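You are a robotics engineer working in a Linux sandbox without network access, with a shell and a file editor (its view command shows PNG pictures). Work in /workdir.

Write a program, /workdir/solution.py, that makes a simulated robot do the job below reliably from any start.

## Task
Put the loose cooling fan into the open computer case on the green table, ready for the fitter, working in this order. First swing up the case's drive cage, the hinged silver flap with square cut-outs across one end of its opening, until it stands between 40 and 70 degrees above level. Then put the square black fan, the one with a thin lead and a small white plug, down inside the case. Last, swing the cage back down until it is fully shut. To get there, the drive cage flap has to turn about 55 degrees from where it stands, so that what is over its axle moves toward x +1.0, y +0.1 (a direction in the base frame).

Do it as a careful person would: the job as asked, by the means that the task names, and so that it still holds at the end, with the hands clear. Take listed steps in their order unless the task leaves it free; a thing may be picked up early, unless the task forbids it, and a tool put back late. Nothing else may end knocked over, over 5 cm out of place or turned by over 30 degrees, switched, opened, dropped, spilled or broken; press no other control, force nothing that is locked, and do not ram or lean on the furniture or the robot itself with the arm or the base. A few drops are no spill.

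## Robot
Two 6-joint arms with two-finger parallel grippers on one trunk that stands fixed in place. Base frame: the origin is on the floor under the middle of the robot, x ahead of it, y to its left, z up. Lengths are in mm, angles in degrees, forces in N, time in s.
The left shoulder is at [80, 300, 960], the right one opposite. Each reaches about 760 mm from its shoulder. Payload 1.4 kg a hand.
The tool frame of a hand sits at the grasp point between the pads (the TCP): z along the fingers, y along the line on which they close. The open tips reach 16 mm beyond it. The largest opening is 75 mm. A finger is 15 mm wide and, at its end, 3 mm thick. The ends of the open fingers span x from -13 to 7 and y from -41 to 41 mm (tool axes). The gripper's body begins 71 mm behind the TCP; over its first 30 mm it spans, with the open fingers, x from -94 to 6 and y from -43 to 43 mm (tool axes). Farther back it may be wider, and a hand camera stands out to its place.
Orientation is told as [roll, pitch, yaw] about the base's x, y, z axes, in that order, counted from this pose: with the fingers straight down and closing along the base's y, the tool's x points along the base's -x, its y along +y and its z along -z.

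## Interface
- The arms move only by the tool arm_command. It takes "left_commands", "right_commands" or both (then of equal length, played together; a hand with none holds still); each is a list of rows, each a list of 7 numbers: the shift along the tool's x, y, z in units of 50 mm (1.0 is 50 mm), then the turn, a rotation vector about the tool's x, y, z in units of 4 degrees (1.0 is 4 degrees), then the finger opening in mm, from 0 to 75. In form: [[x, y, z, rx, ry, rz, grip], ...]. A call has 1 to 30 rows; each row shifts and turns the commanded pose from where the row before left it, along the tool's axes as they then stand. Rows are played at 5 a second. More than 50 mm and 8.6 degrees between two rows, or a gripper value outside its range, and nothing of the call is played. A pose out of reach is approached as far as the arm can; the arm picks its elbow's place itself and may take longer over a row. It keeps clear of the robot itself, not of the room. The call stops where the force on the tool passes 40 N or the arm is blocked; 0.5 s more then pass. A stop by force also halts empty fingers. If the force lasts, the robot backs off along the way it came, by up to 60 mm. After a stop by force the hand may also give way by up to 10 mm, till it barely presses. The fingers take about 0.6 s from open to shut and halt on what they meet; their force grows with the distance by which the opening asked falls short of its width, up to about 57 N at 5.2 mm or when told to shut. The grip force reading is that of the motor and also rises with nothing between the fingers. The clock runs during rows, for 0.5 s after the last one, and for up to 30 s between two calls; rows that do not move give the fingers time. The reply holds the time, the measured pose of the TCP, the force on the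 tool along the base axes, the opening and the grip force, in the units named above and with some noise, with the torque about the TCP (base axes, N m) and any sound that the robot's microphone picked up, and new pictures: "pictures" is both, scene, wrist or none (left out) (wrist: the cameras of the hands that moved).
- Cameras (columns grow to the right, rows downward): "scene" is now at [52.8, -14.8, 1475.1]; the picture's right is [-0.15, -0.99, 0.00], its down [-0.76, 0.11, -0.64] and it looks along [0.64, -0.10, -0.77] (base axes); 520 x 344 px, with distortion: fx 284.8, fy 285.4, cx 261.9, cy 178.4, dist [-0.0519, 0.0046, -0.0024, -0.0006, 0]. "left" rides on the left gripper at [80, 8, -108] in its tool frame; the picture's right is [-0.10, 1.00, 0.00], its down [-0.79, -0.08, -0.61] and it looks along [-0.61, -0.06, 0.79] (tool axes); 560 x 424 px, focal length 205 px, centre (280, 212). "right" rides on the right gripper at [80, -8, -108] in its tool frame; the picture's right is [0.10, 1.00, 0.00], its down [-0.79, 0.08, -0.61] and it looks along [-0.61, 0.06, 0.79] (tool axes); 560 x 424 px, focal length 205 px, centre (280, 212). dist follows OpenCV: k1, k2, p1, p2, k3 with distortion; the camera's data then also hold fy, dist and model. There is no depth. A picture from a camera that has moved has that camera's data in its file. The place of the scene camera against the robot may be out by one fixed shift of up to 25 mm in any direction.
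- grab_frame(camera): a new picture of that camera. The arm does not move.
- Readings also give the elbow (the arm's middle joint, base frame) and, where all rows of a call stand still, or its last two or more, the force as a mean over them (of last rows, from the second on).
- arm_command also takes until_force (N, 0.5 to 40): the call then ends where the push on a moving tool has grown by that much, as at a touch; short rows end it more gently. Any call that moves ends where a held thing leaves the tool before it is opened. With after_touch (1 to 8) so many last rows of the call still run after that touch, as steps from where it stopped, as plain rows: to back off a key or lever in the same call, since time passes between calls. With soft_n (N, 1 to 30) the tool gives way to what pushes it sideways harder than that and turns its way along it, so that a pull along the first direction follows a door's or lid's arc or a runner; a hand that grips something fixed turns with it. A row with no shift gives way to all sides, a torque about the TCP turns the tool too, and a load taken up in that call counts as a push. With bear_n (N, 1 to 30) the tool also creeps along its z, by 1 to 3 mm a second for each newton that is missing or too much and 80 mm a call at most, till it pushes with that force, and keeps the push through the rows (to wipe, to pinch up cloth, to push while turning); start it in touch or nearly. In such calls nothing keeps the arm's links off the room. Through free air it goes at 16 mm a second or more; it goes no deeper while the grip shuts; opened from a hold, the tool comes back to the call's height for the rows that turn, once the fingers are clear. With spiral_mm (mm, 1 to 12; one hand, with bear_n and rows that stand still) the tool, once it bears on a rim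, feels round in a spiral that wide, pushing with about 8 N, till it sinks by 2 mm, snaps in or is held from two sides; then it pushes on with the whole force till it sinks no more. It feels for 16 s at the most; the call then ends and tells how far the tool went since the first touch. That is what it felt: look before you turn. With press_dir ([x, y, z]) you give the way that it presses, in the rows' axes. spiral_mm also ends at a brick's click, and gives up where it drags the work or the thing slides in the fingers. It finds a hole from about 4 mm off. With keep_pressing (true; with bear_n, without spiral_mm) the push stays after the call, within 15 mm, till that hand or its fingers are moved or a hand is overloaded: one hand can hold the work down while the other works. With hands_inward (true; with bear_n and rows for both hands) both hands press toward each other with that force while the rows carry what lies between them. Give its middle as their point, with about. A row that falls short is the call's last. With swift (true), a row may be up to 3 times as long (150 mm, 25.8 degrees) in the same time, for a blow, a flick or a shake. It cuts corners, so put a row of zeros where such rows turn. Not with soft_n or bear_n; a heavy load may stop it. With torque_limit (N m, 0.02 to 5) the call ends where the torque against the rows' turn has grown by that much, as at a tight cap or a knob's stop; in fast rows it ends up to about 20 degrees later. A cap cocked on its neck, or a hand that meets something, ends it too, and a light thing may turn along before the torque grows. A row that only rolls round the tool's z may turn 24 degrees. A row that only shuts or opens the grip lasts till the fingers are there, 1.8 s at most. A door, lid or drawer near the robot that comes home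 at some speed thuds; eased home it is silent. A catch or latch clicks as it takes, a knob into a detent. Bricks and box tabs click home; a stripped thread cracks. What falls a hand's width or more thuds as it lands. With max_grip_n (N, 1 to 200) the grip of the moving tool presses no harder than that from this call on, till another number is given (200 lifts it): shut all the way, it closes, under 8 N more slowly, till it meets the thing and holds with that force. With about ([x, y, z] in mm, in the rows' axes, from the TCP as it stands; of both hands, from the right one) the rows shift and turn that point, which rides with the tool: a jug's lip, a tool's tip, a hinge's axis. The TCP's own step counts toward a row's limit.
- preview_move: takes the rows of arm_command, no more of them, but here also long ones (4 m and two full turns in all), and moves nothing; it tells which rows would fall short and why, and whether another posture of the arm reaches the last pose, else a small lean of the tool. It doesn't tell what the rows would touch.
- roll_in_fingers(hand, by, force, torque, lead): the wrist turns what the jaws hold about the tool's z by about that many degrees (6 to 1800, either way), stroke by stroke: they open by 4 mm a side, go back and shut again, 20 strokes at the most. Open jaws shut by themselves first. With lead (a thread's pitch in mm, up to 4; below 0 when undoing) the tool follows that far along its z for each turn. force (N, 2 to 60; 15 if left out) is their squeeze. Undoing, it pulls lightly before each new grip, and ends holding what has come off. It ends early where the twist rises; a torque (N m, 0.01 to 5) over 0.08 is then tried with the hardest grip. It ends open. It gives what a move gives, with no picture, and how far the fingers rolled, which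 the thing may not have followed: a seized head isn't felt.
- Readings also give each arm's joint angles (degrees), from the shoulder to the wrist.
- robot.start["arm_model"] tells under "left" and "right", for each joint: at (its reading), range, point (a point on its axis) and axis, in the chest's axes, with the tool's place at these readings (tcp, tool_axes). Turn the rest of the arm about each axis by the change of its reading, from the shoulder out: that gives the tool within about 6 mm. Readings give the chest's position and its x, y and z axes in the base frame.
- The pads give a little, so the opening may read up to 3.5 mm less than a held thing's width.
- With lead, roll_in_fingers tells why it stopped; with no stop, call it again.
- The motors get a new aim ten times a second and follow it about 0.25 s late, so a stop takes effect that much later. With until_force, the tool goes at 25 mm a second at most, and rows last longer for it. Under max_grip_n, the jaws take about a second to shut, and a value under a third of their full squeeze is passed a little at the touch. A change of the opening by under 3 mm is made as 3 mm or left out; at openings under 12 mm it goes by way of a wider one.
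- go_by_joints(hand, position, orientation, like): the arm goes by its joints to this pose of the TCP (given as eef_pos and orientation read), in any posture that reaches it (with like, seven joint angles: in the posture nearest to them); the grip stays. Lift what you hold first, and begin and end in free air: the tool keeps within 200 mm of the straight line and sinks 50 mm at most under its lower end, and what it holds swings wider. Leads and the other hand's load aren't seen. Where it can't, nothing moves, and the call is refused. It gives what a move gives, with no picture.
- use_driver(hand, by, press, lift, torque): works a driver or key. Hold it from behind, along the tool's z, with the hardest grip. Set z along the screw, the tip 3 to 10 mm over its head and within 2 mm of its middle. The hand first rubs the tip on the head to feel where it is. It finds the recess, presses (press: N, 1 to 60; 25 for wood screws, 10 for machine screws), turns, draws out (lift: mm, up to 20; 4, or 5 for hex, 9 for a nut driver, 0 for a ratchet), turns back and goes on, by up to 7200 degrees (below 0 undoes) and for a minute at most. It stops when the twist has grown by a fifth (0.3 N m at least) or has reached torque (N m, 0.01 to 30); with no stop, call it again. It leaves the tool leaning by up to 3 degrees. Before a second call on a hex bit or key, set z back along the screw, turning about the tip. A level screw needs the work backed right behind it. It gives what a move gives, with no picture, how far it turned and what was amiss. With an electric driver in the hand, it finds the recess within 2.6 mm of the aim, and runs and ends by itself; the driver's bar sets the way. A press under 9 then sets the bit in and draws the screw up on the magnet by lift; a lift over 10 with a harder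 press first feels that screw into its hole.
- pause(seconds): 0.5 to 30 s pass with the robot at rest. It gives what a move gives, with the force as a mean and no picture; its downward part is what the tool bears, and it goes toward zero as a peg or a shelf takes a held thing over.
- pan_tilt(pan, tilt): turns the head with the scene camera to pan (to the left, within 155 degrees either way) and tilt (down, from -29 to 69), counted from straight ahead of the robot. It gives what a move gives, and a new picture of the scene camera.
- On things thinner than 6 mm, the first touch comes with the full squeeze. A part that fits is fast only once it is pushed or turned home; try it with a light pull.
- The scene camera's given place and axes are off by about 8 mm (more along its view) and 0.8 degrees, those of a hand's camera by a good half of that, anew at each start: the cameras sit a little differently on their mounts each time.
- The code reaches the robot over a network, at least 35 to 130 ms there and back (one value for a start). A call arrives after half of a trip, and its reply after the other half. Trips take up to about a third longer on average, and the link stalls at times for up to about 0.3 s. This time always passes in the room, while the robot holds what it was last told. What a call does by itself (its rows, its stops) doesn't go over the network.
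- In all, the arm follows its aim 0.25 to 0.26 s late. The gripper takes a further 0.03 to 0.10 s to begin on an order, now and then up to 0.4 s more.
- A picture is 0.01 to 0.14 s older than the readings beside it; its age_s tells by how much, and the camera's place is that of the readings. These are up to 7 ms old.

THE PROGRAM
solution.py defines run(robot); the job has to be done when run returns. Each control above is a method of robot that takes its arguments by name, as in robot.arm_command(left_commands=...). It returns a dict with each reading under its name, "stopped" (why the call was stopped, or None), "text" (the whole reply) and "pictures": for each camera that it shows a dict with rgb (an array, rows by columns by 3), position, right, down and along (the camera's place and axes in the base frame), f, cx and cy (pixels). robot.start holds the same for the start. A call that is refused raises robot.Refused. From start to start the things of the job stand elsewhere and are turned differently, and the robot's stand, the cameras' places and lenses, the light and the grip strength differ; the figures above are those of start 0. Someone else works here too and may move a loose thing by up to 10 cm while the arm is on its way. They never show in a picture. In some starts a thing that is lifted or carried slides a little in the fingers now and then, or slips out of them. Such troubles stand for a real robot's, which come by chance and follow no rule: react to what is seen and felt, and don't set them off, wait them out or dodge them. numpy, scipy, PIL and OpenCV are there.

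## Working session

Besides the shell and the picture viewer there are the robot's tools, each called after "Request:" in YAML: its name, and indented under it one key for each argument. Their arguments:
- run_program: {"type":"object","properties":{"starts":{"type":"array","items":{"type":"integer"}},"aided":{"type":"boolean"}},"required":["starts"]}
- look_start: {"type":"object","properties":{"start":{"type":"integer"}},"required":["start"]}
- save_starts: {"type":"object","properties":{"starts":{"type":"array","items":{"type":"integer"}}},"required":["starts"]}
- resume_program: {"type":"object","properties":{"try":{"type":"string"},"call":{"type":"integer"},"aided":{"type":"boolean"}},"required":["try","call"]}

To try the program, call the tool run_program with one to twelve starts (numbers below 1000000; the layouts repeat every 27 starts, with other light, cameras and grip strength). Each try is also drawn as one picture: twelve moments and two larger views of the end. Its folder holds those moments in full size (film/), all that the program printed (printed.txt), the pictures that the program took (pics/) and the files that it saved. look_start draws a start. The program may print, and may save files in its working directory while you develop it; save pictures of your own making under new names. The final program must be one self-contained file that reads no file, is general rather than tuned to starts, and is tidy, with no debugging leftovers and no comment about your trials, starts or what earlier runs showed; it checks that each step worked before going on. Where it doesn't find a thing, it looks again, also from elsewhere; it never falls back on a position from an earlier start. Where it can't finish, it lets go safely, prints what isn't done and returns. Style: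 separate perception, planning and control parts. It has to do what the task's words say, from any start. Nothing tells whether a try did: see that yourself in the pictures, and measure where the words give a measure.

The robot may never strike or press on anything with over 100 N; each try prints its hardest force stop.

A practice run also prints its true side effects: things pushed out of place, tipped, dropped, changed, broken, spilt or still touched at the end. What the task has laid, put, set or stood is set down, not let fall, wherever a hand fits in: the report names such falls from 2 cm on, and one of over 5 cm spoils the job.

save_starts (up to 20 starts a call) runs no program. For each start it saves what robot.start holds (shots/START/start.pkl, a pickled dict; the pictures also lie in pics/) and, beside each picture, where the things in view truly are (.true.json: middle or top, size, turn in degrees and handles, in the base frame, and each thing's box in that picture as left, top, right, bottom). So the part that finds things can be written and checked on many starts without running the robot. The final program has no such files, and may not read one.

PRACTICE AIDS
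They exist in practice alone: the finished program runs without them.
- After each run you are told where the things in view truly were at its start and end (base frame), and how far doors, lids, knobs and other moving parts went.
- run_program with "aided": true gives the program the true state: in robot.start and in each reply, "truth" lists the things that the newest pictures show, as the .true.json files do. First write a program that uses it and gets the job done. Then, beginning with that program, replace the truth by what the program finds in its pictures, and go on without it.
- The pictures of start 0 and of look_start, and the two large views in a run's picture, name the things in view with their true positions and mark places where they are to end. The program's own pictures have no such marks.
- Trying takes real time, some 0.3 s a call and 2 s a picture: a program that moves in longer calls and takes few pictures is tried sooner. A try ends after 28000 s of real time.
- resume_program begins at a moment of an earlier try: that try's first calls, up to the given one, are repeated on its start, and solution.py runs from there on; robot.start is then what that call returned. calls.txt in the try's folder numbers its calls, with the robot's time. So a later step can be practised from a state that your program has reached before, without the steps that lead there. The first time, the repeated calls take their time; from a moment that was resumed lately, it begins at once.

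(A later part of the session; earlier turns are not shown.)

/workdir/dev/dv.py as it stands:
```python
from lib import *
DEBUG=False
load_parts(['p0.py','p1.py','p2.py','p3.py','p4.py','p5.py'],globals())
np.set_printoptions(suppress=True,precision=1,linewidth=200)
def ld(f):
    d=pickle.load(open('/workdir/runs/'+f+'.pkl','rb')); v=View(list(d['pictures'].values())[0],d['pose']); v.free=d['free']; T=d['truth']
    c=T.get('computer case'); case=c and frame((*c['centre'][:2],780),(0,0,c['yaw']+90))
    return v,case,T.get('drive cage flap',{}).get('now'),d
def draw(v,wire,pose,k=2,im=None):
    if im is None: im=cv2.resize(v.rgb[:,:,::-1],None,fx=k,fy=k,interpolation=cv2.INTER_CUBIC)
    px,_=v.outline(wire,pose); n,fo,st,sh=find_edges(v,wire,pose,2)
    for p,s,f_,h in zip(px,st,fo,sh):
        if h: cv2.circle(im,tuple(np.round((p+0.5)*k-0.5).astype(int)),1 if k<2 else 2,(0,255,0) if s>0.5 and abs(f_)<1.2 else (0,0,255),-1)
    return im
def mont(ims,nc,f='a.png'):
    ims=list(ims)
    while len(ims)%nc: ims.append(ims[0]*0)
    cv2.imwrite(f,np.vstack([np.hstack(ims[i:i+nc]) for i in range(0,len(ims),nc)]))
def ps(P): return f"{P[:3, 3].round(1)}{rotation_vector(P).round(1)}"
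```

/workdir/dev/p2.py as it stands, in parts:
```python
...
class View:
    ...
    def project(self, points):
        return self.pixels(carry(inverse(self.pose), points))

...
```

Request:
run_program:
  starts: [14,12,19,24,15,23]
  aided: true

```text
start 14: the program ran to its end; ended at 709 s after 408 calls; force stops 0; side effects: none; picture: runs/037_start14/film.png
truly, at the start (base frame, mm): drive cage flap middle [725.0, 11.0, 932.0], turned to -0.0 degrees (shut 0.0, open 95.0); case fan middle [494.0, -224.0, 792.0], turned 27.0 degrees; computer case middle [635.0, 32.0, 860.0], turned -90.0 degrees; kitchen scale tare button middle [494.0, 315.0, 799.0], slid to -0.0 (shut 0.0, open 2.0); fan lead middle [511.0, -306.0, 812.0]; fan rotor middle [494.0, -224.0, 794.0], turned to -0.0 degrees (shut 0.0, open 360.0); power supply fan rotor middle [469.0, 154.0, 883.0], turned to 0.0 degrees (shut 0.0, open 360.0); fan plug middle [520.0, -354.0, 782.0], turned 180.0 degrees; kitchen scale middle [580.0, 370.0, 789.0], turned -90.0 degrees; card slot cover middle [462.0, -78.0, 841.0], turned -90.0 degrees; processor fan rotor middle [564.0, 11.0, 844.0], turned to -0.0 degrees (shut 0.0, open 360.0); pass stamp middle [730.0, -280.0, 815.0], turned -100.0 degrees; low-profile memory module middle [637.0, 12.0, 805.0], turned -90.0 degrees; top blue drawer cabinet drawer middle [578.0, -140.0, 537.0], slid to 0.0 (shut 0.0, open 315.0); top grey drawer cabinet drawer middle [578.0, -480.0, 537.0], slid to 0.0 (shut 0.0, open 315.0)
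truly, at the end (base frame, mm): drive cage flap middle [745.0, 11.0, 982.0], turned to 52.2 degrees (shut 0.0, open 95.0); case fan middle [434.0, -581.0, 792.0], turned -93.0 degrees; computer case middle [635.0, 31.0, 860.0], turned -90.0 degrees; fan lead middle [447.0, -481.0, 784.0]; fan plug middle [406.0, -404.0, 761.0], turned -177.0 degrees; fan rotor middle [434.0, -581.0, 791.0], turned to 125.3 degrees (shut 0.0, open 360.0); power supply fan rotor middle [469.0, 153.0, 883.0], turned to 0.0 degrees (shut 0.0, open 360.0); kitchen scale middle [580.0, 370.0, 789.0], turned -90.0 degrees; card slot cover middle [462.0, -78.0, 841.0], turned -90.0 degrees; dust brush middle [727.0, -460.0, 786.0], turned -180.0 degrees
truly, parts that move: drive cage flap turns from 0 (shut) to 95 (open) degrees: -0 at the start, -0 to 52.2 on the way, 52.2 at the end; kitchen scale tare button slides from 0 (shut) to 2 (open) mm: -0 at the start, -0 to -0 on the way, -0 at the end; fan rotor turns from 0 (shut) to 360 (open) degrees: -0 at the start, -0 to 199.5 on the way, 125.3 at the end; power supply fan rotor turns from 0 (shut) to 360 (open) degrees: 0 at the start, 0 to 0 on the way, 0 at the end; processor fan rotor turns from 0 (shut) to 360 (open) degrees: -0 at the start, -0 to -0 on the way, 0 at the end; top blue drawer cabinet drawer slides from 0 (shut) to 315 (open) mm: 0 at the start, 0 to 0 on the way, 0 at the end; top grey drawer cabinet drawer slides from 0 (shut) to 315 (open) mm: 0 at the start, 0 to 0 on the way, 0 at the end; second blue drawer cabinet drawer slides from 0 (shut) to 315 (open) mm: 0 at the start, 0 to 0 on the way, 0 at the end

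start 12: the program ran to its end; ended at 454 s after 257 calls; force stops 0; side effects: none; picture: runs/037_start12/film.png
truly, at the start (base frame, mm): drive cage flap middle [742.0, 105.0, 932.0], turned to -0.0 degrees (shut 0.0, open 95.0); case fan middle [670.0, -184.0, 792.0], turned -55.0 degrees; computer case middle [654.0, 133.0, 860.0], turned -95.0 degrees; power supply fan rotor middle [499.0, 269.0, 883.0], turned to 0.0 degrees (shut 0.0, open 360.0); fan plug middle [570.0, -254.0, 783.0], turned -180.0 degrees; fan lead middle [562.0, -193.0, 782.0]; card slot cover middle [472.0, 39.0, 841.0], turned -95.0 degrees; fan rotor middle [670.0, -184.0, 794.0], turned to 0.0 degrees (shut 0.0, open 360.0); processor fan rotor middle [582.0, 119.0, 844.0], turned to -0.0 degrees (shut 0.0, open 360.0); kitchen scale middle [630.0, 470.0, 789.0], turned -90.0 degrees; dust brush middle [777.0, -360.0, 786.0], turned -180.0 degrees; low-profile memory module middle [654.0, 113.0, 805.0], turned -95.0 degrees; pass stamp middle [780.0, -180.0, 815.0], turned -100.0 degrees; top grey drawer cabinet drawer middle [628.0, -380.0, 537.0], slid to 0.0 (shut 0.0, open 315.0); graphics card middle [792.0, -492.0, 787.0], turned -180.0 degrees
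truly, at the end (base frame, mm): drive cage flap middle [742.0, 105.0, 932.0], turned to -0.0 degrees (shut 0.0, open 95.0); case fan middle [548.0, 43.0, 845.0], turned 128.0 degrees; computer case middle [654.0, 133.0, 860.0], turned -95.0 degrees; power supply fan rotor middle [499.0, 269.0, 883.0], turned to 0.0 degrees (shut 0.0, open 360.0); kitchen scale middle [630.0, 470.0, 789.0], turned -90.0 degrees
truly, parts that move: drive cage flap turns from 0 (shut) to 95 (open) degrees: -0 at the start, -0 to 55.4 on the way, -0 at the end; power supply fan rotor turns from 0 (shut) to 360 (open) degrees: 0 at the start, 0 to 0 on the way, 0 at the end; fan rotor turns from 0 (shut) to 360 (open) degrees: 0 at the start, -15.1 to 79.4 on the way, 78.9 at the end; processor fan rotor turns from 0 (shut) to 360 (open) degrees: -0 at the start, -0 to -0 on the way, -0 at the end; top grey drawer cabinet drawer slides from 0 (shut) to 315 (open) mm: 0 at the start, 0 to 0 on the way, 0 at the end; kitchen scale tare button slides from 0 (shut) to 2 (open) mm: -0 at the start, -0 to -0 on the way, -0 at the end; top blue drawer cabinet drawer slides from 0 (shut) to 315 (open) mm: 0 at the start, 0 to 0 on the way, 0 at the end; second blue drawer cabinet drawer slides from 0 (shut) to 315 (open) mm: 0 at the start, 0 to 0 on the way, 0 at the end

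start 19: the program ran to its end; ended at 307 s after 183 calls; force stops 0; side effects: none; picture: runs/037_start19/film.png
truly, at the start (base frame, mm): drive cage flap middle [766.0, 123.0, 932.0], turned to -0.0 degrees (shut 0.0, open 95.0); case fan middle [600.0, -161.0, 792.0], turned 49.0 degrees; computer case middle [676.0, 145.0, 860.0], turned -91.0 degrees; power supply fan rotor middle [512.0, 269.0, 883.0], turned to 0.0 degrees (shut 0.0, open 360.0); fan plug middle [570.0, -254.0, 783.0], turned -180.0 degrees; fan lead middle [594.0, -227.0, 799.0]; fan rotor middle [600.0, -161.0, 794.0], turned to -0.0 degrees (shut 0.0, open 360.0); kitchen scale tare button middle [544.0, 415.0, 799.0], slid to -0.0 (shut 0.0, open 2.0); card slot cover middle [501.0, 37.0, 841.0], turned -91.0 degrees; processor fan rotor middle [605.0, 125.0, 844.0], turned to -0.0 degrees (shut 0.0, open 360.0); kitchen scale middle [630.0, 470.0, 789.0], turned -90.0 degrees; dust brush middle [777.0, -360.0, 786.0], turned -180.0 degrees; pass stamp middle [780.0, -180.0, 815.0], turned -100.0 degrees; low-profile memory module middle [678.0, 125.0, 805.0], turned -91.0 degrees; top grey drawer cabinet drawer middle [628.0, -380.0, 537.0], slid to 0.0 (shut 0.0, open 315.0); graphics card middle [792.0, -492.0, 787.0], turned -180.0 degrees
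truly, at the end (base frame, mm): drive cage flap middle [766.0, 123.0, 932.0], turned to -0.0 degrees (shut 0.0, open 95.0); case fan middle [581.0, 65.0, 840.0], turned -1.0 degrees; computer case middle [676.0, 145.0, 860.0], turned -91.0 degrees; power supply fan rotor middle [512.0, 269.0, 883.0], turned to 0.0 degrees (shut 0.0, open 360.0); kitchen scale tare button middle [544.0, 415.0, 799.0], slid to -0.0 (shut 0.0, open 2.0); kitchen scale middle [630.0, 470.0, 789.0], turned -90.0 degrees
truly, parts that move: drive cage flap turns from 0 (shut) to 95 (open) degrees: -0 at the start, -0 to 54.6 on the way, -0 at the end; power supply fan rotor turns from 0 (shut) to 360 (open) degrees: 0 at the start, 0 to 0 on the way, 0 at the end; fan rotor turns from 0 (shut) to 360 (open) degrees: -0 at the start, -20.6 to 59 on the way, 54.5 at the end; kitchen scale tare button slides from 0 (shut) to 2 (open) mm: -0 at the start, -0 to -0 on the way, -0 at the end; processor fan rotor turns from 0 (shut) to 360 (open) degrees: -0 at the start, -3.7 to 0.2 on the way, -3.7 at the end; top grey drawer cabinet drawer slides from 0 (shut) to 315 (open) mm: 0 at the start, 0 to 0 on the way, 0 at the end; top blue drawer cabinet drawer slides from 0 (shut) to 315 (open) mm: 0 at the start, 0 to 0 on the way, 0 at the end; second blue drawer cabinet drawer slides from 0 (shut) to 315 (open) mm: 0 at the start, 0 to 0 on the way, 0 at the end

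start 24: the program ran to its end; ended at 685 s after 404 calls; force stops 0; side effects: none; picture: runs/037_start24/film.png
truly, at the start (base frame, mm): drive cage flap middle [770.0, 144.0, 932.0], turned to -0.0 degrees (shut 0.0, open 95.0); case fan middle [630.0, -125.0, 792.0], turned 68.0 degrees; computer case middle [681.0, 169.0, 860.0], turned -93.0 degrees; power supply fan rotor middle [521.0, 299.0, 883.0], turned to 0.0 degrees (shut 0.0, open 360.0); fan plug middle [620.0, -254.0, 782.0], turned 180.0 degrees; card slot cover middle [503.0, 68.0, 841.0], turned -93.0 degrees; processor fan rotor middle [609.0, 152.0, 844.0], turned to -0.0 degrees (shut 0.0, open 360.0); fan rotor middle [630.0, -125.0, 794.0], turned to -0.0 degrees (shut 0.0, open 360.0); fan lead middle [677.0, -204.0, 782.0]; low-profile memory module middle [682.0, 149.0, 805.0], turned -93.0 degrees; kitchen scale middle [680.0, 470.0, 789.0], turned -90.0 degrees; dust brush middle [827.0, -360.0, 786.0], turned -180.0 degrees
truly, at the end (base frame, mm): drive cage flap middle [792.0, 143.0, 984.0], turned to 55.5 degrees (shut 0.0, open 95.0); case fan middle [684.0, -353.0, 792.0], turned 67.0 degrees; computer case middle [681.0, 169.0, 860.0], turned -93.0 degrees; fan lead middle [604.0, -330.0, 798.0]; power supply fan rotor middle [521.0, 299.0, 883.0], turned to 0.0 degrees (shut 0.0, open 360.0); fan plug middle [635.0, -264.0, 782.0], turned 16.0 degrees; fan rotor middle [684.0, -353.0, 791.0], turned to 50.8 degrees (shut 0.0, open 360.0)
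truly, parts that move: drive cage flap turns from 0 (shut) to 95 (open) degrees: -0 at the start, -0 to 55.5 on the way, 55.5 at the end; power supply fan rotor turns from 0 (shut) to 360 (open) degrees: 0 at the start, 0 to 0 on the way, 0 at the end; processor fan rotor turns from 0 (shut) to 360 (open) degrees: -0 at the start, -0 to -0 on the way, 0 at the end; fan rotor turns from 0 (shut) to 360 (open) degrees: -0 at the start, -12.8 to 58.7 on the way, 50.8 at the end; kitchen scale tare button slides from 0 (shut) to 2 (open) mm: -0 at the start, -0 to -0 on the way, -0 at the end; top blue drawer cabinet drawer slides from 0 (shut) to 315 (open) mm: 0 at the start, 0 to 0 on the way, 0 at the end; top grey drawer cabinet drawer slides from 0 (shut) to 315 (open) mm: 0 at the start, 0 to 0 on the way, 0 at the end; second blue drawer cabinet drawer slides from 0 (shut) to 315 (open) mm: 0 at the start, 0 to 0 on the way, 0 at the end

start 15: the program ran to its end; ended at 309 s after 181 calls; force stops 0; side effects: none; picture: runs/037_start15/film.png
truly, at the start (base frame, mm): drive cage flap middle [725.0, 61.0, 932.0], turned to -0.0 degrees (shut 0.0, open 95.0); case fan middle [490.0, -212.0, 792.0], turned 120.0 degrees; computer case middle [635.0, 82.0, 860.0], turned -90.0 degrees; fan rotor middle [490.0, -212.0, 794.0], turned to 0.0 degrees (shut 0.0, open 360.0); fan plug middle [520.0, -304.0, 783.0], turned -180.0 degrees; power supply fan rotor middle [469.0, 204.0, 883.0], turned to 0.0 degrees (shut 0.0, open 360.0); fan lead middle [551.0, -233.0, 781.0]; kitchen scale tare button middle [494.0, 365.0, 799.0], slid to -0.0 (shut 0.0, open 2.0); card slot cover middle [462.0, -28.0, 841.0], turned -90.0 degrees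; kitchen scale middle [580.0, 420.0, 789.0], turned -90.0 degrees; pass stamp middle [730.0, -230.0, 815.0], turned -100.0 degrees; dust brush middle [727.0, -410.0, 786.0], turned -180.0 degrees; processor fan rotor middle [564.0, 61.0, 844.0], turned to -0.0 degrees (shut 0.0, open 360.0); top grey drawer cabinet drawer middle [578.0, -430.0, 537.0], slid to 0.0 (shut 0.0, open 315.0); low-profile memory module middle [637.0, 62.0, 805.0], turned -90.0 degrees; graphics card middle [742.0, -542.0, 787.0], turned -180.0 degrees
truly, at the end (base frame, mm): drive cage flap middle [725.0, 61.0, 932.0], turned to -0.0 degrees (shut 0.0, open 95.0); case fan middle [529.0, -27.0, 843.0], turned -106.0 degrees; computer case middle [635.0, 82.0, 860.0], turned -90.0 degrees; kitchen scale tare button middle [494.0, 365.0, 799.0], slid to -0.0 (shut 0.0, open 2.0); power supply fan rotor middle [469.0, 204.0, 883.0], turned to 0.0 degrees (shut 0.0, open 360.0); kitchen scale middle [580.0, 420.0, 789.0], turned -90.0 degrees; dust brush middle [727.0, -410.0, 786.0], turned -180.0 degrees
truly, parts that move: drive cage flap turns from 0 (shut) to 95 (open) degrees: -0 at the start, -0 to 57.2 on the way, -0 at the end; fan rotor turns from 0 (shut) to 360 (open) degrees: 0 at the start, -16.2 to 0 on the way, -6.1 at the end; power supply fan rotor turns from 0 (shut) to 360 (open) degrees: 0 at the start, 0 to 0 on the way, 0 at the end; kitchen scale tare button slides from 0 (shut) to 2 (open) mm: -0 at the start, -0 to -0 on the way, -0 at the end; processor fan rotor turns from 0 (shut) to 360 (open) degrees: -0 at the start, -0 to -0 on the way, 0 at the end; top grey drawer cabinet drawer slides from 0 (shut) to 315 (open) mm: 0 at the start, 0 to 0 on the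 way, 0 at the end; top blue drawer cabinet drawer slides from 0 (shut) to 315 (open) mm: 0 at the start, 0 to 0 on the way, 0 at the end; second blue drawer cabinet drawer slides from 0 (shut) to 315 (open) mm: 0 at the start, 0 to 0 on the way, 0 at the end

start 23: the program ran to its end; ended at 316 s after 184 calls; force stops 0; side effects: none; picture: runs/037_start23/film.png
truly, at the start (base frame, mm): drive cage flap middle [757.0, 94.0, 932.0], turned to -0.0 degrees (shut 0.0, open 95.0); case fan middle [677.0, -320.0, 792.0], turned -159.0 degrees; computer case middle [667.0, 115.0, 860.0], turned -90.0 degrees; fan plug middle [570.0, -304.0, 783.0], turned 180.0 degrees; power supply fan rotor middle [501.0, 237.0, 883.0], turned to 0.0 degrees (shut 0.0, open 360.0); fan lead middle [623.0, -242.0, 781.0]; kitchen scale tare button middle [544.0, 365.0, 799.0], slid to -0.0 (shut 0.0, open 2.0); fan rotor middle [677.0, -320.0, 794.0], turned to -0.0 degrees (shut 0.0, open 360.0); card slot cover middle [493.0, 6.0, 841.0], turned -90.0 degrees; processor fan rotor middle [596.0, 94.0, 844.0], turned to -0.0 degrees (shut 0.0, open 360.0); kitchen scale middle [630.0, 420.0, 789.0], turned -90.0 degrees; dust brush middle [777.0, -410.0, 786.0], turned -180.0 degrees; pass stamp middle [780.0, -230.0, 815.0], turned -100.0 degrees; low-profile memory module middle [669.0, 95.0, 805.0], turned -90.0 degrees; top grey drawer cabinet drawer middle [628.0, -430.0, 537.0], slid to 0.0 (shut 0.0, open 315.0)
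truly, at the end (base frame, mm): drive cage flap middle [757.0, 94.0, 932.0], turned to -0.0 degrees (shut 0.0, open 95.0); case fan middle [563.0, -23.0, 831.0], turned -176.0 degrees; computer case middle [667.0, 115.0, 860.0], turned -90.0 degrees; power supply fan rotor middle [501.0, 237.0, 883.0], turned to 0.0 degrees (shut 0.0, open 360.0); kitchen scale tare button middle [544.0, 365.0, 799.0], slid to -0.0 (shut 0.0, open 2.0); kitchen scale middle [630.0, 420.0, 789.0], turned -90.0 degrees
truly, parts that move: drive cage flap turns from 0 (shut) to 95 (open) degrees: -0 at the start, -0 to 57.7 on the way, -0 at the end; power supply fan rotor turns from 0 (shut) to 360 (open) degrees: 0 at the start, 0 to 0 on the way, 0 at the end; kitchen scale tare button slides from 0 (shut) to 2 (open) mm: -0 at the start, -0 to -0 on the way, -0 at the end; fan rotor turns from 0 (shut) to 360 (open) degrees: -0 at the start, -13.7 to 111.4 on the way, 109.2 at the end; processor fan rotor turns from 0 (shut) to 360 (open) degrees: -0 at the start, -0 to -0 on the way, 0 at the end; top grey drawer cabinet drawer slides from 0 (shut) to 315 (open) mm: 0 at the start, 0 to 0 on the way, 0 at the end; top blue drawer cabinet drawer slides from 0 (shut) to 315 (open) mm: 0 at the start, 0 to 0 on the way, 0 at the end; second blue drawer cabinet drawer slides from 0 (shut) to 315 (open) mm: 0 at the start, 0 to 0 on the way, 0 at the end
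```

```bash
cd /workdir/runs; for r in 037_start14 037_start24; do echo == $r; grep "^hold \|standing\|STOP\|^down\|^out\|Not\|change\|HELD\|clasped\|pinched\|Error\|roll\|sunk" $r/log.txt | cut -c1-165; done
```

```text
== 037_start14
standing 68 270 0 5 0 [  0. -60.   0.] [ -2.  47.  57.  70.   1. -12.] [55. 48. 45.]
pinched 1.4 [ 2.   3.1 -0.7] [ -5.7  -1.4 -16.6]
   roll 105.6 [-1.   1.3 -2.9] 1.4 true [489.0, -282.0, 808.0] y15.0 t1 z[15. 42.] plug [520.0, -355.0, 785.0]
   sunk 108.2 18 [0.2 0.2 3.6] [ 2.4 -2.2  3.4] 1.4 true [492.0, -283.0, 797.0] y14.0 t1 z[ 4. 30.] plug [516.0, -357.0, 786.0]
out true [492.0, -283.0, 792.0] y14.0 t0 z[ 0. 25.] plug [516.0, -357.0, 785.0]
standing 16 90 180 25 90 [ 20. -20. -24.] [-26.  54. 107. -71.  70.  90.] [93. 88. 86.]
pinched 1.4 [ 8.2 -1.1 -0.8] [-16.2  -2.2 -17. ]
   roll 158.9 [0.6 2.5 0.2] 1.4 true [500.0, -286.0, 832.0] y-18.0 t90 z[11. 93.] plug [515.0, -357.0, 784.0]
STOPPED right None [-0.4, 0.9, 4.1]
   sunk 160.7 8 [2.5 1.6 6.5] [-0.3 -0.4  0.2] 1.4 true [501.0, -286.0, 831.0] y-17.0 t91 z[10. 92.] plug [515.0, -357.0, 784.0]
out true [480.0, -337.0, 798.0] y-12.0 t176 z[ 2. 33.]
standing 18 270 0 15 90 [  20. -100.   24.] [  9.  52. 111. -73. -64. -90.] [82. 76. 75.]
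pinched 0.0 [ 2.2 -0.6 -6.6] [ -3.9   2.8 -11.3]
out true [461.0, -341.0, 897.0] y-13.0 t176 z[101. 132.]
hold (0, 20, 0) [ 8.  9. 12. 14. 14. 15.]
clasped 0.0 [ 0.4 -0.3  2.4][ 0.1  0.1 -0.1]
out true [434.0, -580.0, 792.0] y-92.0 t180 z[ 0. 25.]
standing 64 90 180 15 90 [ 20.  40. -24.] [-56.  55. 105. -69.  71.  90.] [72. 66. 64.]
pinched 0.0 [ 1.  -1.5  1.1] [ -1.6   2.1 -21.1]
out true [435.0, -580.0, 792.0] y-92.0 t180 z[ 0. 25.] plug [406.0, -404.0, 761.0]
standing 64 0 180 15 90 [ 20.  20. -24.] [-58.  56. 101. -67.  73.  90.] [46. 38. 35.]
pinched 0.0 [-1.1 -1.6  1.7] [  1.    4.  -19.5]
STOPPED right None [7.7, -5.5, 0.7]
out true [434.0, -580.0, 792.0] y-92.0 t180 z[ 0. 25.]
standing 57 90 180 25 90 [ 20.  40. -12.] [-56.  55. 102. -67.  73.  90.] [54. 47. 45.]
pinched 0.0 [-0.2 -2.5  1. ] [ -2.6   2.3 -18.5]
out true [433.0, -581.0, 792.0] y-92.0 t180 z[ 0. 25.]
standing 60 0 0 35 90 [20. 20. 12.] [ -7.  55. 101. -66. -72. -90.] [84. 80. 79.]
pinched 0.0 [ 3.7 -0.9  1.3] [ -6.    2.9 -22.2]
out true [434.0, -581.0, 792.0] y-92.0 t180 z[ 0. 25.] plug [406.0, -404.0, 761.0]
standing 51 0 180 15 90 [ 20.  40. -24.] [-56.  54. 104. -68.  71.  90.] [42. 33. 30.]
pinched 0.0 [-0.7 -1.1  1.6] [  0.5   3.2 -16.9]
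STOPPED right None [5.6, -4.8, 0.1]
out true [433.0, -581.0, 792.0] y-92.0 t180 z[ 0. 25.]
standing 72 90 180 35 90 [ 20.  20. -12.] [-57.  53. 107. -70.  65.  90.] [62. 56. 54.]
pinched 0.0 [ 0.1 -1.5  1.1] [ -2.6   1.1 -22.1]
out true [433.0, -581.0, 792.0] y-93.0 t180 z[ 0. 25.]
standing 57 180 180 25 90 [ 20.  20. -12.] [-58.  56.  98. -64.  75.  90.] [86. 80. 80.]
pinched 0.0 [2.2 0.3 1.5] [ -4.5   2.8 -19.5]
out true [434.0, -581.0, 792.0] y-93.0 t180 z[ 0. 25.] plug [406.0, -404.0, 761.0]
standing 81 270 0 35 90 [20. 20. 12.] [ -7.  56. 100. -67. -72. -90.] [85. 80. 80.]
pinched 0.0 [3.2 0.  1.3] [ -3.2   3.3 -18.2]
out true [434.0, -581.0, 792.0] y-93.0 t180 z[ 0. 25.] plug [406.0, -404.0, 761.0]
Not done: put the fan into the case; shut the drive cage. Reason: the fan did not get into the case.
out true [434.0, -581.0, 792.0] y-93.0 t180 z[ 0. 25.]
== 037_start24
standing 22 180 180 45 90 [-40. -40. -12.] [ -5.  59.  86. -56.  55.  90.] [51. 45. 41.]
pinched 1.4 [ 5.2  4.1 -0.1] [-10.6  -6.1 -18.3]
   roll 105.3 [-0.7  1.2  6.2] 1.4 true [598.0, -156.0, 845.0] y5.0 t86 z[ 24. 106.]
   sunk 109.5 23 [ 0.7 -0.2  6. ] [ -0.5  -2.5 -12.1] 1.1 true [598.0, -154.0, 824.0] y5.0 t92 z[ 2. 86.]
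out true [596.0, -210.0, 794.0] y1.0 t178 z[ 0. 28.] plug [619.0, -258.0, 783.0]
standing 9 180 0 25 90 [  0. -80.  12.] [ 23.  62.  80. -52. -66. -90.] [44. 36. 31.]
pinched 0.0 [ 4.1  0.9 -0.3] [ -7.2  -1.  -15.1]
out true [596.0, -210.0, 794.0] y3.0 t179 z[ 0. 28.] plug [619.0, -258.0, 783.0]
standing 17 270 0 35 90 [  0. -80.   0.] [ 23.  63.  78. -51. -68. -90.] [66. 61. 58.]
pinched 0.0 [6.2 0.8 0.8] [ -8.3  -2.3 -20.4]
out true [597.0, -208.0, 794.0] y4.0 t179 z[ 0. 28.] plug [619.0, -258.0, 783.0]
standing 27 180 0 45 90 [  0. -80.   0.] [ 22.  59.  88. -57. -57. -90.] [81. 77. 75.]
pinched 1.4 [ 7.3  0.1 -0. ] [ -8.8  -1.3 -16.7]
STOPPED right stopped in row 15 (right hand): the held thing left the tool; the commanded pose is now the measured one [0.0, -0.5, -0.3]
   roll 257.1 [ 7.4  3.  21.2] 0.0 true [625.0, -270.0, 795.0] y24.0 t176 z[ 0. 30.] plug [619.0, -260.0, 783.0]
   sunk 257.1 8 [0. 0. 8.] [0. 0. 0.] 0.0 true [625.0, -270.0, 795.0] y24.0 t176 z[ 0. 30.] plug [619.0, -260.0, 783.0]
out true [625.0, -270.0, 795.0] y24.0 t176 z[ 0. 30.]
standing 28 0 0 45 90 [-40. -60.   0.] [ 19.  58.  90. -58. -60. -90.] [63. 59. 56.]
pinched 1.4 [ 2.6  1.6 -4.5] [ -7.6  -0.9 -16.6]
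STOPPED right stopped in row 16 (right hand): the held thing left the tool; the commanded pose is now the measured one [-0.1, -0.9, 0.2]
   roll 306.4 [20.7 -6.5  2.1] 0.0 true [615.0, -331.0, 792.0] y22.0 t180 z[ 0. 25.]
   sunk 306.4 8 [0. 0. 8.] [0. 0. 0.] 0.0 true [615.0, -331.0, 792.0] y22.0 t180 z[ 0. 25.]
out true [615.0, -331.0, 792.0] y22.0 t180 z[ 0. 25.] plug [626.0, -271.0, 783.0]
standing 21 0 0 35 90 [-20. -80.   0.] [  9.  64.  75. -49. -68. -90.] [46. 39. 34.]
pinched 1.1 [1.4 1.  0. ] [ -5.2  -2.1 -19.7]
STOPPED right stopped in row 6 (right hand): the held thing left the tool; the commanded pose is now the measured one [-4.6, 0.8, 0.3]
   roll 354.0 [ 31.2  10.1 -42.2] 0.0 true [610.0, -328.0, 792.0] y23.0 t180 z[ 0. 25.]
   sunk 354.0 8 [0. 0. 8.] [0. 0. 0.] 0.0 true [610.0, -328.0, 792.0] y23.0 t180 z[ 0. 25.]
out true [610.0, -328.0, 792.0] y23.0 t180 z[ 0. 25.]
standing 28 0 0 45 90 [-20. -80.   0.] [  9.  59.  87. -56. -57. -90.] [64. 60. 57.]
pinched 1.4 [ 2.6  0.1 -4.5] [ -7.   -1.7 -12.9]
   roll 406.9 [ 0.4 -0.6  0.1] 1.4 true [601.0, -410.0, 838.0] y0.0 t88 z[ 14. 102.]
   sunk 410.3 23 [-0.  -0.1  7.1] [ 0.6  1.8 -6.2] 1.4 true [602.0, -410.0, 823.0] y-1.0 t87 z[ 0. 87.]
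out true [721.0, -318.0, 799.0] y75.0 t170 z[ 0. 38.] plug [636.0, -265.0, 783.0]
standing 38 180 0 55 90 [-120.    0.    0.] [ 18.  57.  89. -56. -54. -90.] [50. 46. 41.]
pinched 0.0 [ 3.4 -0.5  0.9] [ -8.9  -2.9 -19.9]
out true [718.0, -333.0, 799.0] y68.0 t171 z[ 0. 37.]
standing 142 270 0 55 90 [-120.    0.    0.] [ 16.  57.  89. -56. -54. -90.] [50. 46. 41.]
pinched 0.0 [ 4.  -0.1  0.2] [ -6.   -2.1 -15.6]
out true [720.0, -329.0, 799.0] y70.0 t171 z[ 0. 37.]
standing 108 180 0 55 90 [-120.    0.    0.] [ 17.  57.  89. -55. -54. -90.] [49. 45. 40.]
pinched 0.0 [ 3.8 -1.   1. ] [ -7.6  -0.4 -20.2]
out true [720.0, -332.0, 799.0] y68.0 t171 z[ 0. 37.]
standing 151 270 0 55 90 [-120.    0.    0.] [ 16.  57.  89. -56. -54. -90.] [49. 45. 40.]
pinched 0.0 [ 2.9 -0.7 -0.4] [ -6.4  -0.7 -16.6]
out true [707.0, -338.0, 798.0] y64.0 t172 z[ 0. 36.]
standing 148 270 0 55 90 [-120.    0.    0.] [ 16.  56.  93. -58. -55. -90.] [55. 51. 47.]
pinched 0.0 [ 3.2  0.6 -0.9] [ -7.1  -1.6 -16.6]
out true [684.0, -353.0, 792.0] y67.0 t180 z[ 0. 25.]
Not done: put the fan into the case; shut the drive cage. Reason: the fan did not get into the case.
STOPPED right None [-3.9, 3.5, -4.2]
out true [684.0, -353.0, 792.0] y67.0 t180 z[ 0. 25.]
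```

```bash
cd /workdir/dev; grep -n "fan fit\|standing\|pinched" /workdir/runs/037_start14/log.txt | sed -n '9,32p' | cut -c1-175; grep -n "fan fit\|standing\|pinched" /workdir/runs/037_start24/log.txt | sed -n '1,36p' | cut -c1-175
```

```text
60:  fan fit 13 0.86 204 [ 486.1 -283.7  773.2][  -5.1    2.8 -169. ] [-0.9  2.8  0. ][-0.1 -0.  -0.2] true [492.0, -283.0, 792.0] y14.0 t0 z[ 0. 25.] plug [516.0, -357.0, 785
61:pinched 1.4 [ 8.2 -1.1 -0.8] [-16.2  -2.2 -17. ]
68:  fan fit 14 0.29 240 [ 502.5 -288.5  807.2][ -17.5 -116.3  116.4] [ 6.9 30.   9.1][-0.  -1.7  2.6] true [480.0, -337.0, 798.0] y-12.0 t176 z[ 2. 33.]
77:  fan fit 17 0.8 240 [ 478.9 -330.6  781.9][-0.2 -1.8 74.5]
80:standing 18 270 0 15 90 [  20. -100.   24.] [  9.  52. 111. -73. -64. -90.] [82. 76. 75.]
81:  fan fit 18 0.8 206 [ 481.  -334.3  781.9][  0.9  -1.2 -15.7] [ 3.  -2.9  0.1][-0.3  0.1 -0.2] true [480.0, -337.0, 798.0] y-12.0 t176 z[ 2. 33.]
82:  fan fit 19 0.83 197 [ 481.3 -335.   782.3][  0.8  -1.1 -15.7] [ 0.4 -0.6  0.4][-0.   0.1 -0. ] true [480.0, -337.0, 798.0] y-12.0 t176 z[ 2. 33.]
83:pinched 0.0 [ 2.2 -0.6 -6.6] [ -3.9   2.8 -11.3]
92:  fan fit 22 0.49 216 [ 510.  -343.8  778.9][ -3.1  -3.3 168.5]
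93:  fan fit 22 0.41 93 [ 363.7 -511.6  756.8][-0.7 -0.3 -4.3]
94:  fan fit 22 0.48 79 [ 378.6 -241.4  773.3][ -0.6   0.  175.9]
95:  fan fit 22 0.46 216 [ 507.3 -343.3  779.4][  1.4  -3.7 168.7]
99:  fan fit 22 0.51 240 [ 492.7 -342.7  828.7][-84.7 -72.4  51.4]
100:  fan fit 22 0.42 240 [ 418.4 -476.5  820.9][-81.9 -71.3  63.3]
101:  fan fit 22 0.47 216 [ 417.1 -421.3  841.6][-82.  -71.9  63. ]
102:  fan fit 22 0.5 239 [ 507.1 -344.8  812.9][-77.1 -66.2  56.2]
107:  fan fit 23 0.5 232 [ 526.  -447.4  771.4][-0.5 -1.5 68.8]
108:  fan fit 23 0.49 149 [ 357.4 -627.7  775.4][ 3.1  1.6 -3.3]
109:  fan fit 23 0.53 117 [ 355.3 -517.8  773.9][ -1.    0.3 -63. ]
110:  fan fit 23 0.26 216 [ 499.6 -414.   801.1][  0.5   1.2 120.9]
114:  fan fit 23 0.61 221 [ 357.4 -571.6  801.4][-77.2  63.  -60.5]
117:  fan fit 24 0.64 240 [ 392.3 -572.6  799.8][-66.9  71.  -73.3] [ 7.5 -0.3 34.1][ 4.4 14.8  0.5] true [480.0, -530.0, 843.0] y-75.0 t174 z[44. 81.]
127:  fan fit 28 0.82 240 [ 434.2 -571.3  777.4][ 3.  -0.3 84.3]
130:standing 64 90 180 15 90 [ 20.  40. -24.] [-56.  55. 105. -69.  71.  90.] [72. 66. 64.]
38:  fan fit 6 0.85 240 [ 638.4 -116.7  787.1][-0.3 -3.3 66.3]
41:standing 22 180 180 45 90 [-40. -40. -12.] [ -5.  59.  86. -56.  55.  90.] [51. 45. 41.]
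42:  fan fit 7 0.9 216 [ 631.1 -122.   788.5][   2.1   -0.5 -113.3] [ 7.8 -4.5  1.9][-0.7 -1.2  0.3] true [630.0, -125.0, 792.0] y68.0 t0 z[ 0. 25.]
43:  fan fit 8 0.86 216 [ 630.4 -122.3  786.9][   1.9   -0.6 -113.2] [ 0.6 -0.6 -1.5][-0.  -0.1  0.1] true [630.0, -125.0, 792.0] y68.0 t0 z[ 0. 25.]
44:pinched 1.4 [ 5.2  4.1 -0.1] [-10.6  -6.1 -18.3]
47:  fan fit 9 0.21 226 [ 583.6 -155.9  806.3][ -17.4  126.2 -114. ] [15.8 25.1 11.7][-5.5 -8.8 -2.2] true [596.0, -210.0, 794.0] y1.0 t178 z[ 0. 28.] plug [619.0, -258.0, 783
55:  fan fit 12 0.79 240 [ 606.7 -204.8  786.4][ -6.    0.5 179.7]
58:standing 9 180 0 25 90 [  0. -80.  12.] [ 23.  62.  80. -52. -66. -90.] [44. 36. 31.]
59:  fan fit 13 0.82 216 [ 603.2 -204.4  788.5][-0.2 -4.   0. ] [-3.3  0.4  2.4][ 0.1 -0.2  0.2] true [596.0, -210.0, 794.0] y1.0 t178 z[ 0. 28.] plug [619.0, -258.0, 783.0]
60:  fan fit 14 0.8 204 [ 602.3 -205.2  788.9][-0.2 -4.1  0.1] [-0.9 -0.8  0.4][ 0. -0.  0.] true [596.0, -210.0, 794.0] y1.0 t178 z[ 0. 28.] plug [619.0, -258.0, 783.0]
61:pinched 0.0 [ 4.1  0.9 -0.3] [ -7.2  -1.  -15.1]
69:  fan fit 17 0.8 240 [ 605.1 -205.4  785.9][-3.1 -3.  91.7]
72:standing 17 270 0 35 90 [  0. -80.   0.] [ 23.  63.  78. -51. -68. -90.] [66. 61. 58.]
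73:  fan fit 18 0.81 216 [ 601.3 -204.6  790.3][ 0.2 -4.   1.9] [-3.5  0.9  4.7][ 0.3 -0.2  0.1] true [596.0, -210.0, 794.0] y3.0 t179 z[ 0. 28.] plug [619.0, -258.0, 783.0]
74:  fan fit 19 0.79 210 [ 600.5 -206.6  790.2][ 0.3 -4.   1.7] [-0.8 -2.  -0.1][ 0.1  0.1 -0.1] true [596.0, -210.0, 794.0] y3.0 t179 z[ 0. 28.] plug [619.0, -258.0, 783.0]
75:pinched 0.0 [6.2 0.8 0.8] [ -8.3  -2.3 -20.4]
83:  fan fit 22 0.8 240 [ 607.5 -203.2  786.2][   6.    -0.3 -177.6]
86:standing 27 180 0 45 90 [  0. -80.   0.] [ 22.  59.  88. -57. -57. -90.] [81. 77. 75.]
87:  fan fit 23 0.79 216 [ 600.9 -202.4  792.2][ 0.5 -4.   2.6] [-6.1  1.   6.4][ 0.7 -0.1  0.3] true [597.0, -208.0, 794.0] y4.0 t179 z[ 0. 28.] plug [619.0, -258.0, 783.0]
88:  fan fit 24 0.78 216 [ 600.4 -204.7  791.8][ 0.4 -3.9  2.3] [-0.7 -2.3 -0.3][-0.1  0.1 -0.3] true [597.0, -208.0, 794.0] y4.0 t179 z[ 0. 28.] plug [619.0, -258.0, 783.0]
89:pinched 1.4 [ 7.3  0.1 -0. ] [ -8.8  -1.3 -16.7]
101:  fan fit 27 0.81 235 [ 632.8 -264.8  787.5][ 2.8 -2.1 22.8]
104:standing 28 0 0 45 90 [-40. -60.   0.] [ 19.  58.  90. -58. -60. -90.] [63. 59. 56.]
105:  fan fit 28 0.77 216 [ 628.7 -269.3  792. ][ 3.4 -1.5 23. ] [-5.3 -2.4  4.9][0.7 0.4 0.1] true [625.0, -270.0, 795.0] y24.0 t176 z[ 0. 30.]
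106:  fan fit 29 0.79 216 [ 627.6 -269.1  791.1][ 3.4 -1.3 23.1] [-1.   0.6 -0.9][-0.   0.2  0.1] true [625.0, -270.0, 795.0] y24.0 t176 z[ 0. 30.]
107:pinched 1.4 [ 2.6  1.6 -4.5] [ -7.6  -0.9 -16.6]
119:  fan fit 32 0.8 240 [ 623.3 -329.7  785.1][-0.8 -3.  20.7]
122:standing 21 0 0 35 90 [-20. -80.   0.] [  9.  64.  75. -49. -68. -90.] [46. 39. 34.]
123:  fan fit 33 0.8 216 [ 620.2 -333.8  788. ][-0.6 -2.2 20.9] [-4.2 -2.8  3. ][0.3 0.7 0.1] true [615.0, -331.0, 792.0] y22.0 t180 z[ 0. 25.]
124:  fan fit 34 0.8 208 [ 619.3 -333.9  786.8][-0.7 -2.1 21. ] [-1.   0.2 -1.1][-0.   0.1  0.1] true [615.0, -331.0, 792.0] y22.0 t180 z[ 0. 25.]
125:pinched 1.1 [1.4 1.  0. ] [ -5.2  -2.1 -19.7]
135:  fan fit 37 0.78 240 [ 620.7 -328.4  785.6][-0.8 -2.7 22. ]
138:standing 28 0 0 45 90 [-20. -80.   0.] [  9.  59.  87. -56. -57. -90.] [64. 60. 57.]
139:  fan fit 38 0.79 216 [ 613.5 -329.7  789.1][-0.5 -2.1 22.2] [-7.1  1.4  3.8][0.3 0.4 0.2] true [610.0, -328.0, 792.0] y23.0 t180 z[ 0. 25.]
140:  fan fit 39 0.76 216 [ 612.7 -330.4  788.1][-0.6 -2.  22.2] [-1.  -0.3 -0.9][-0.   0.1 -0. ] true [610.0, -328.0, 792.0] y23.0 t180 z[ 0. 25.]
141:pinched 1.4 [ 2.6  0.1 -4.5] [ -7.   -1.7 -12.9]
```

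```bash
cd /workdir/dev; cat > e41.py <<'E'
from dv import *
import sys
ims=[]
for a in sys.argv[1:]:
    v,case,fl,d=ld(a); f=d['truth'].get('case fan'); p=v.project(np.array([f['centre']]))[0] if f else (280,212)
    x=int(np.clip(p[0],110,450)); y=int(np.clip(p[1],100,324))
    im=cv2.resize(v.rgb[y-100:y+100,x-110:x+110,::-1].copy(),None,fx=2.5,fy=2.5,interpolation=cv2.INTER_CUBIC); im=(255*(im/255.)**0.45).astype(np.uint8)
    cv2.putText(im,a,(5,20),0,0.6,(0,255,255),2); ims.append(im)
mont(ims,3)
E
python3 e41.py 037_start24/v08 037_start24/v14 037_start24/v29 037_start14/v19 037_start14/v20 037_start14/v30
```

```text
(no output)
```

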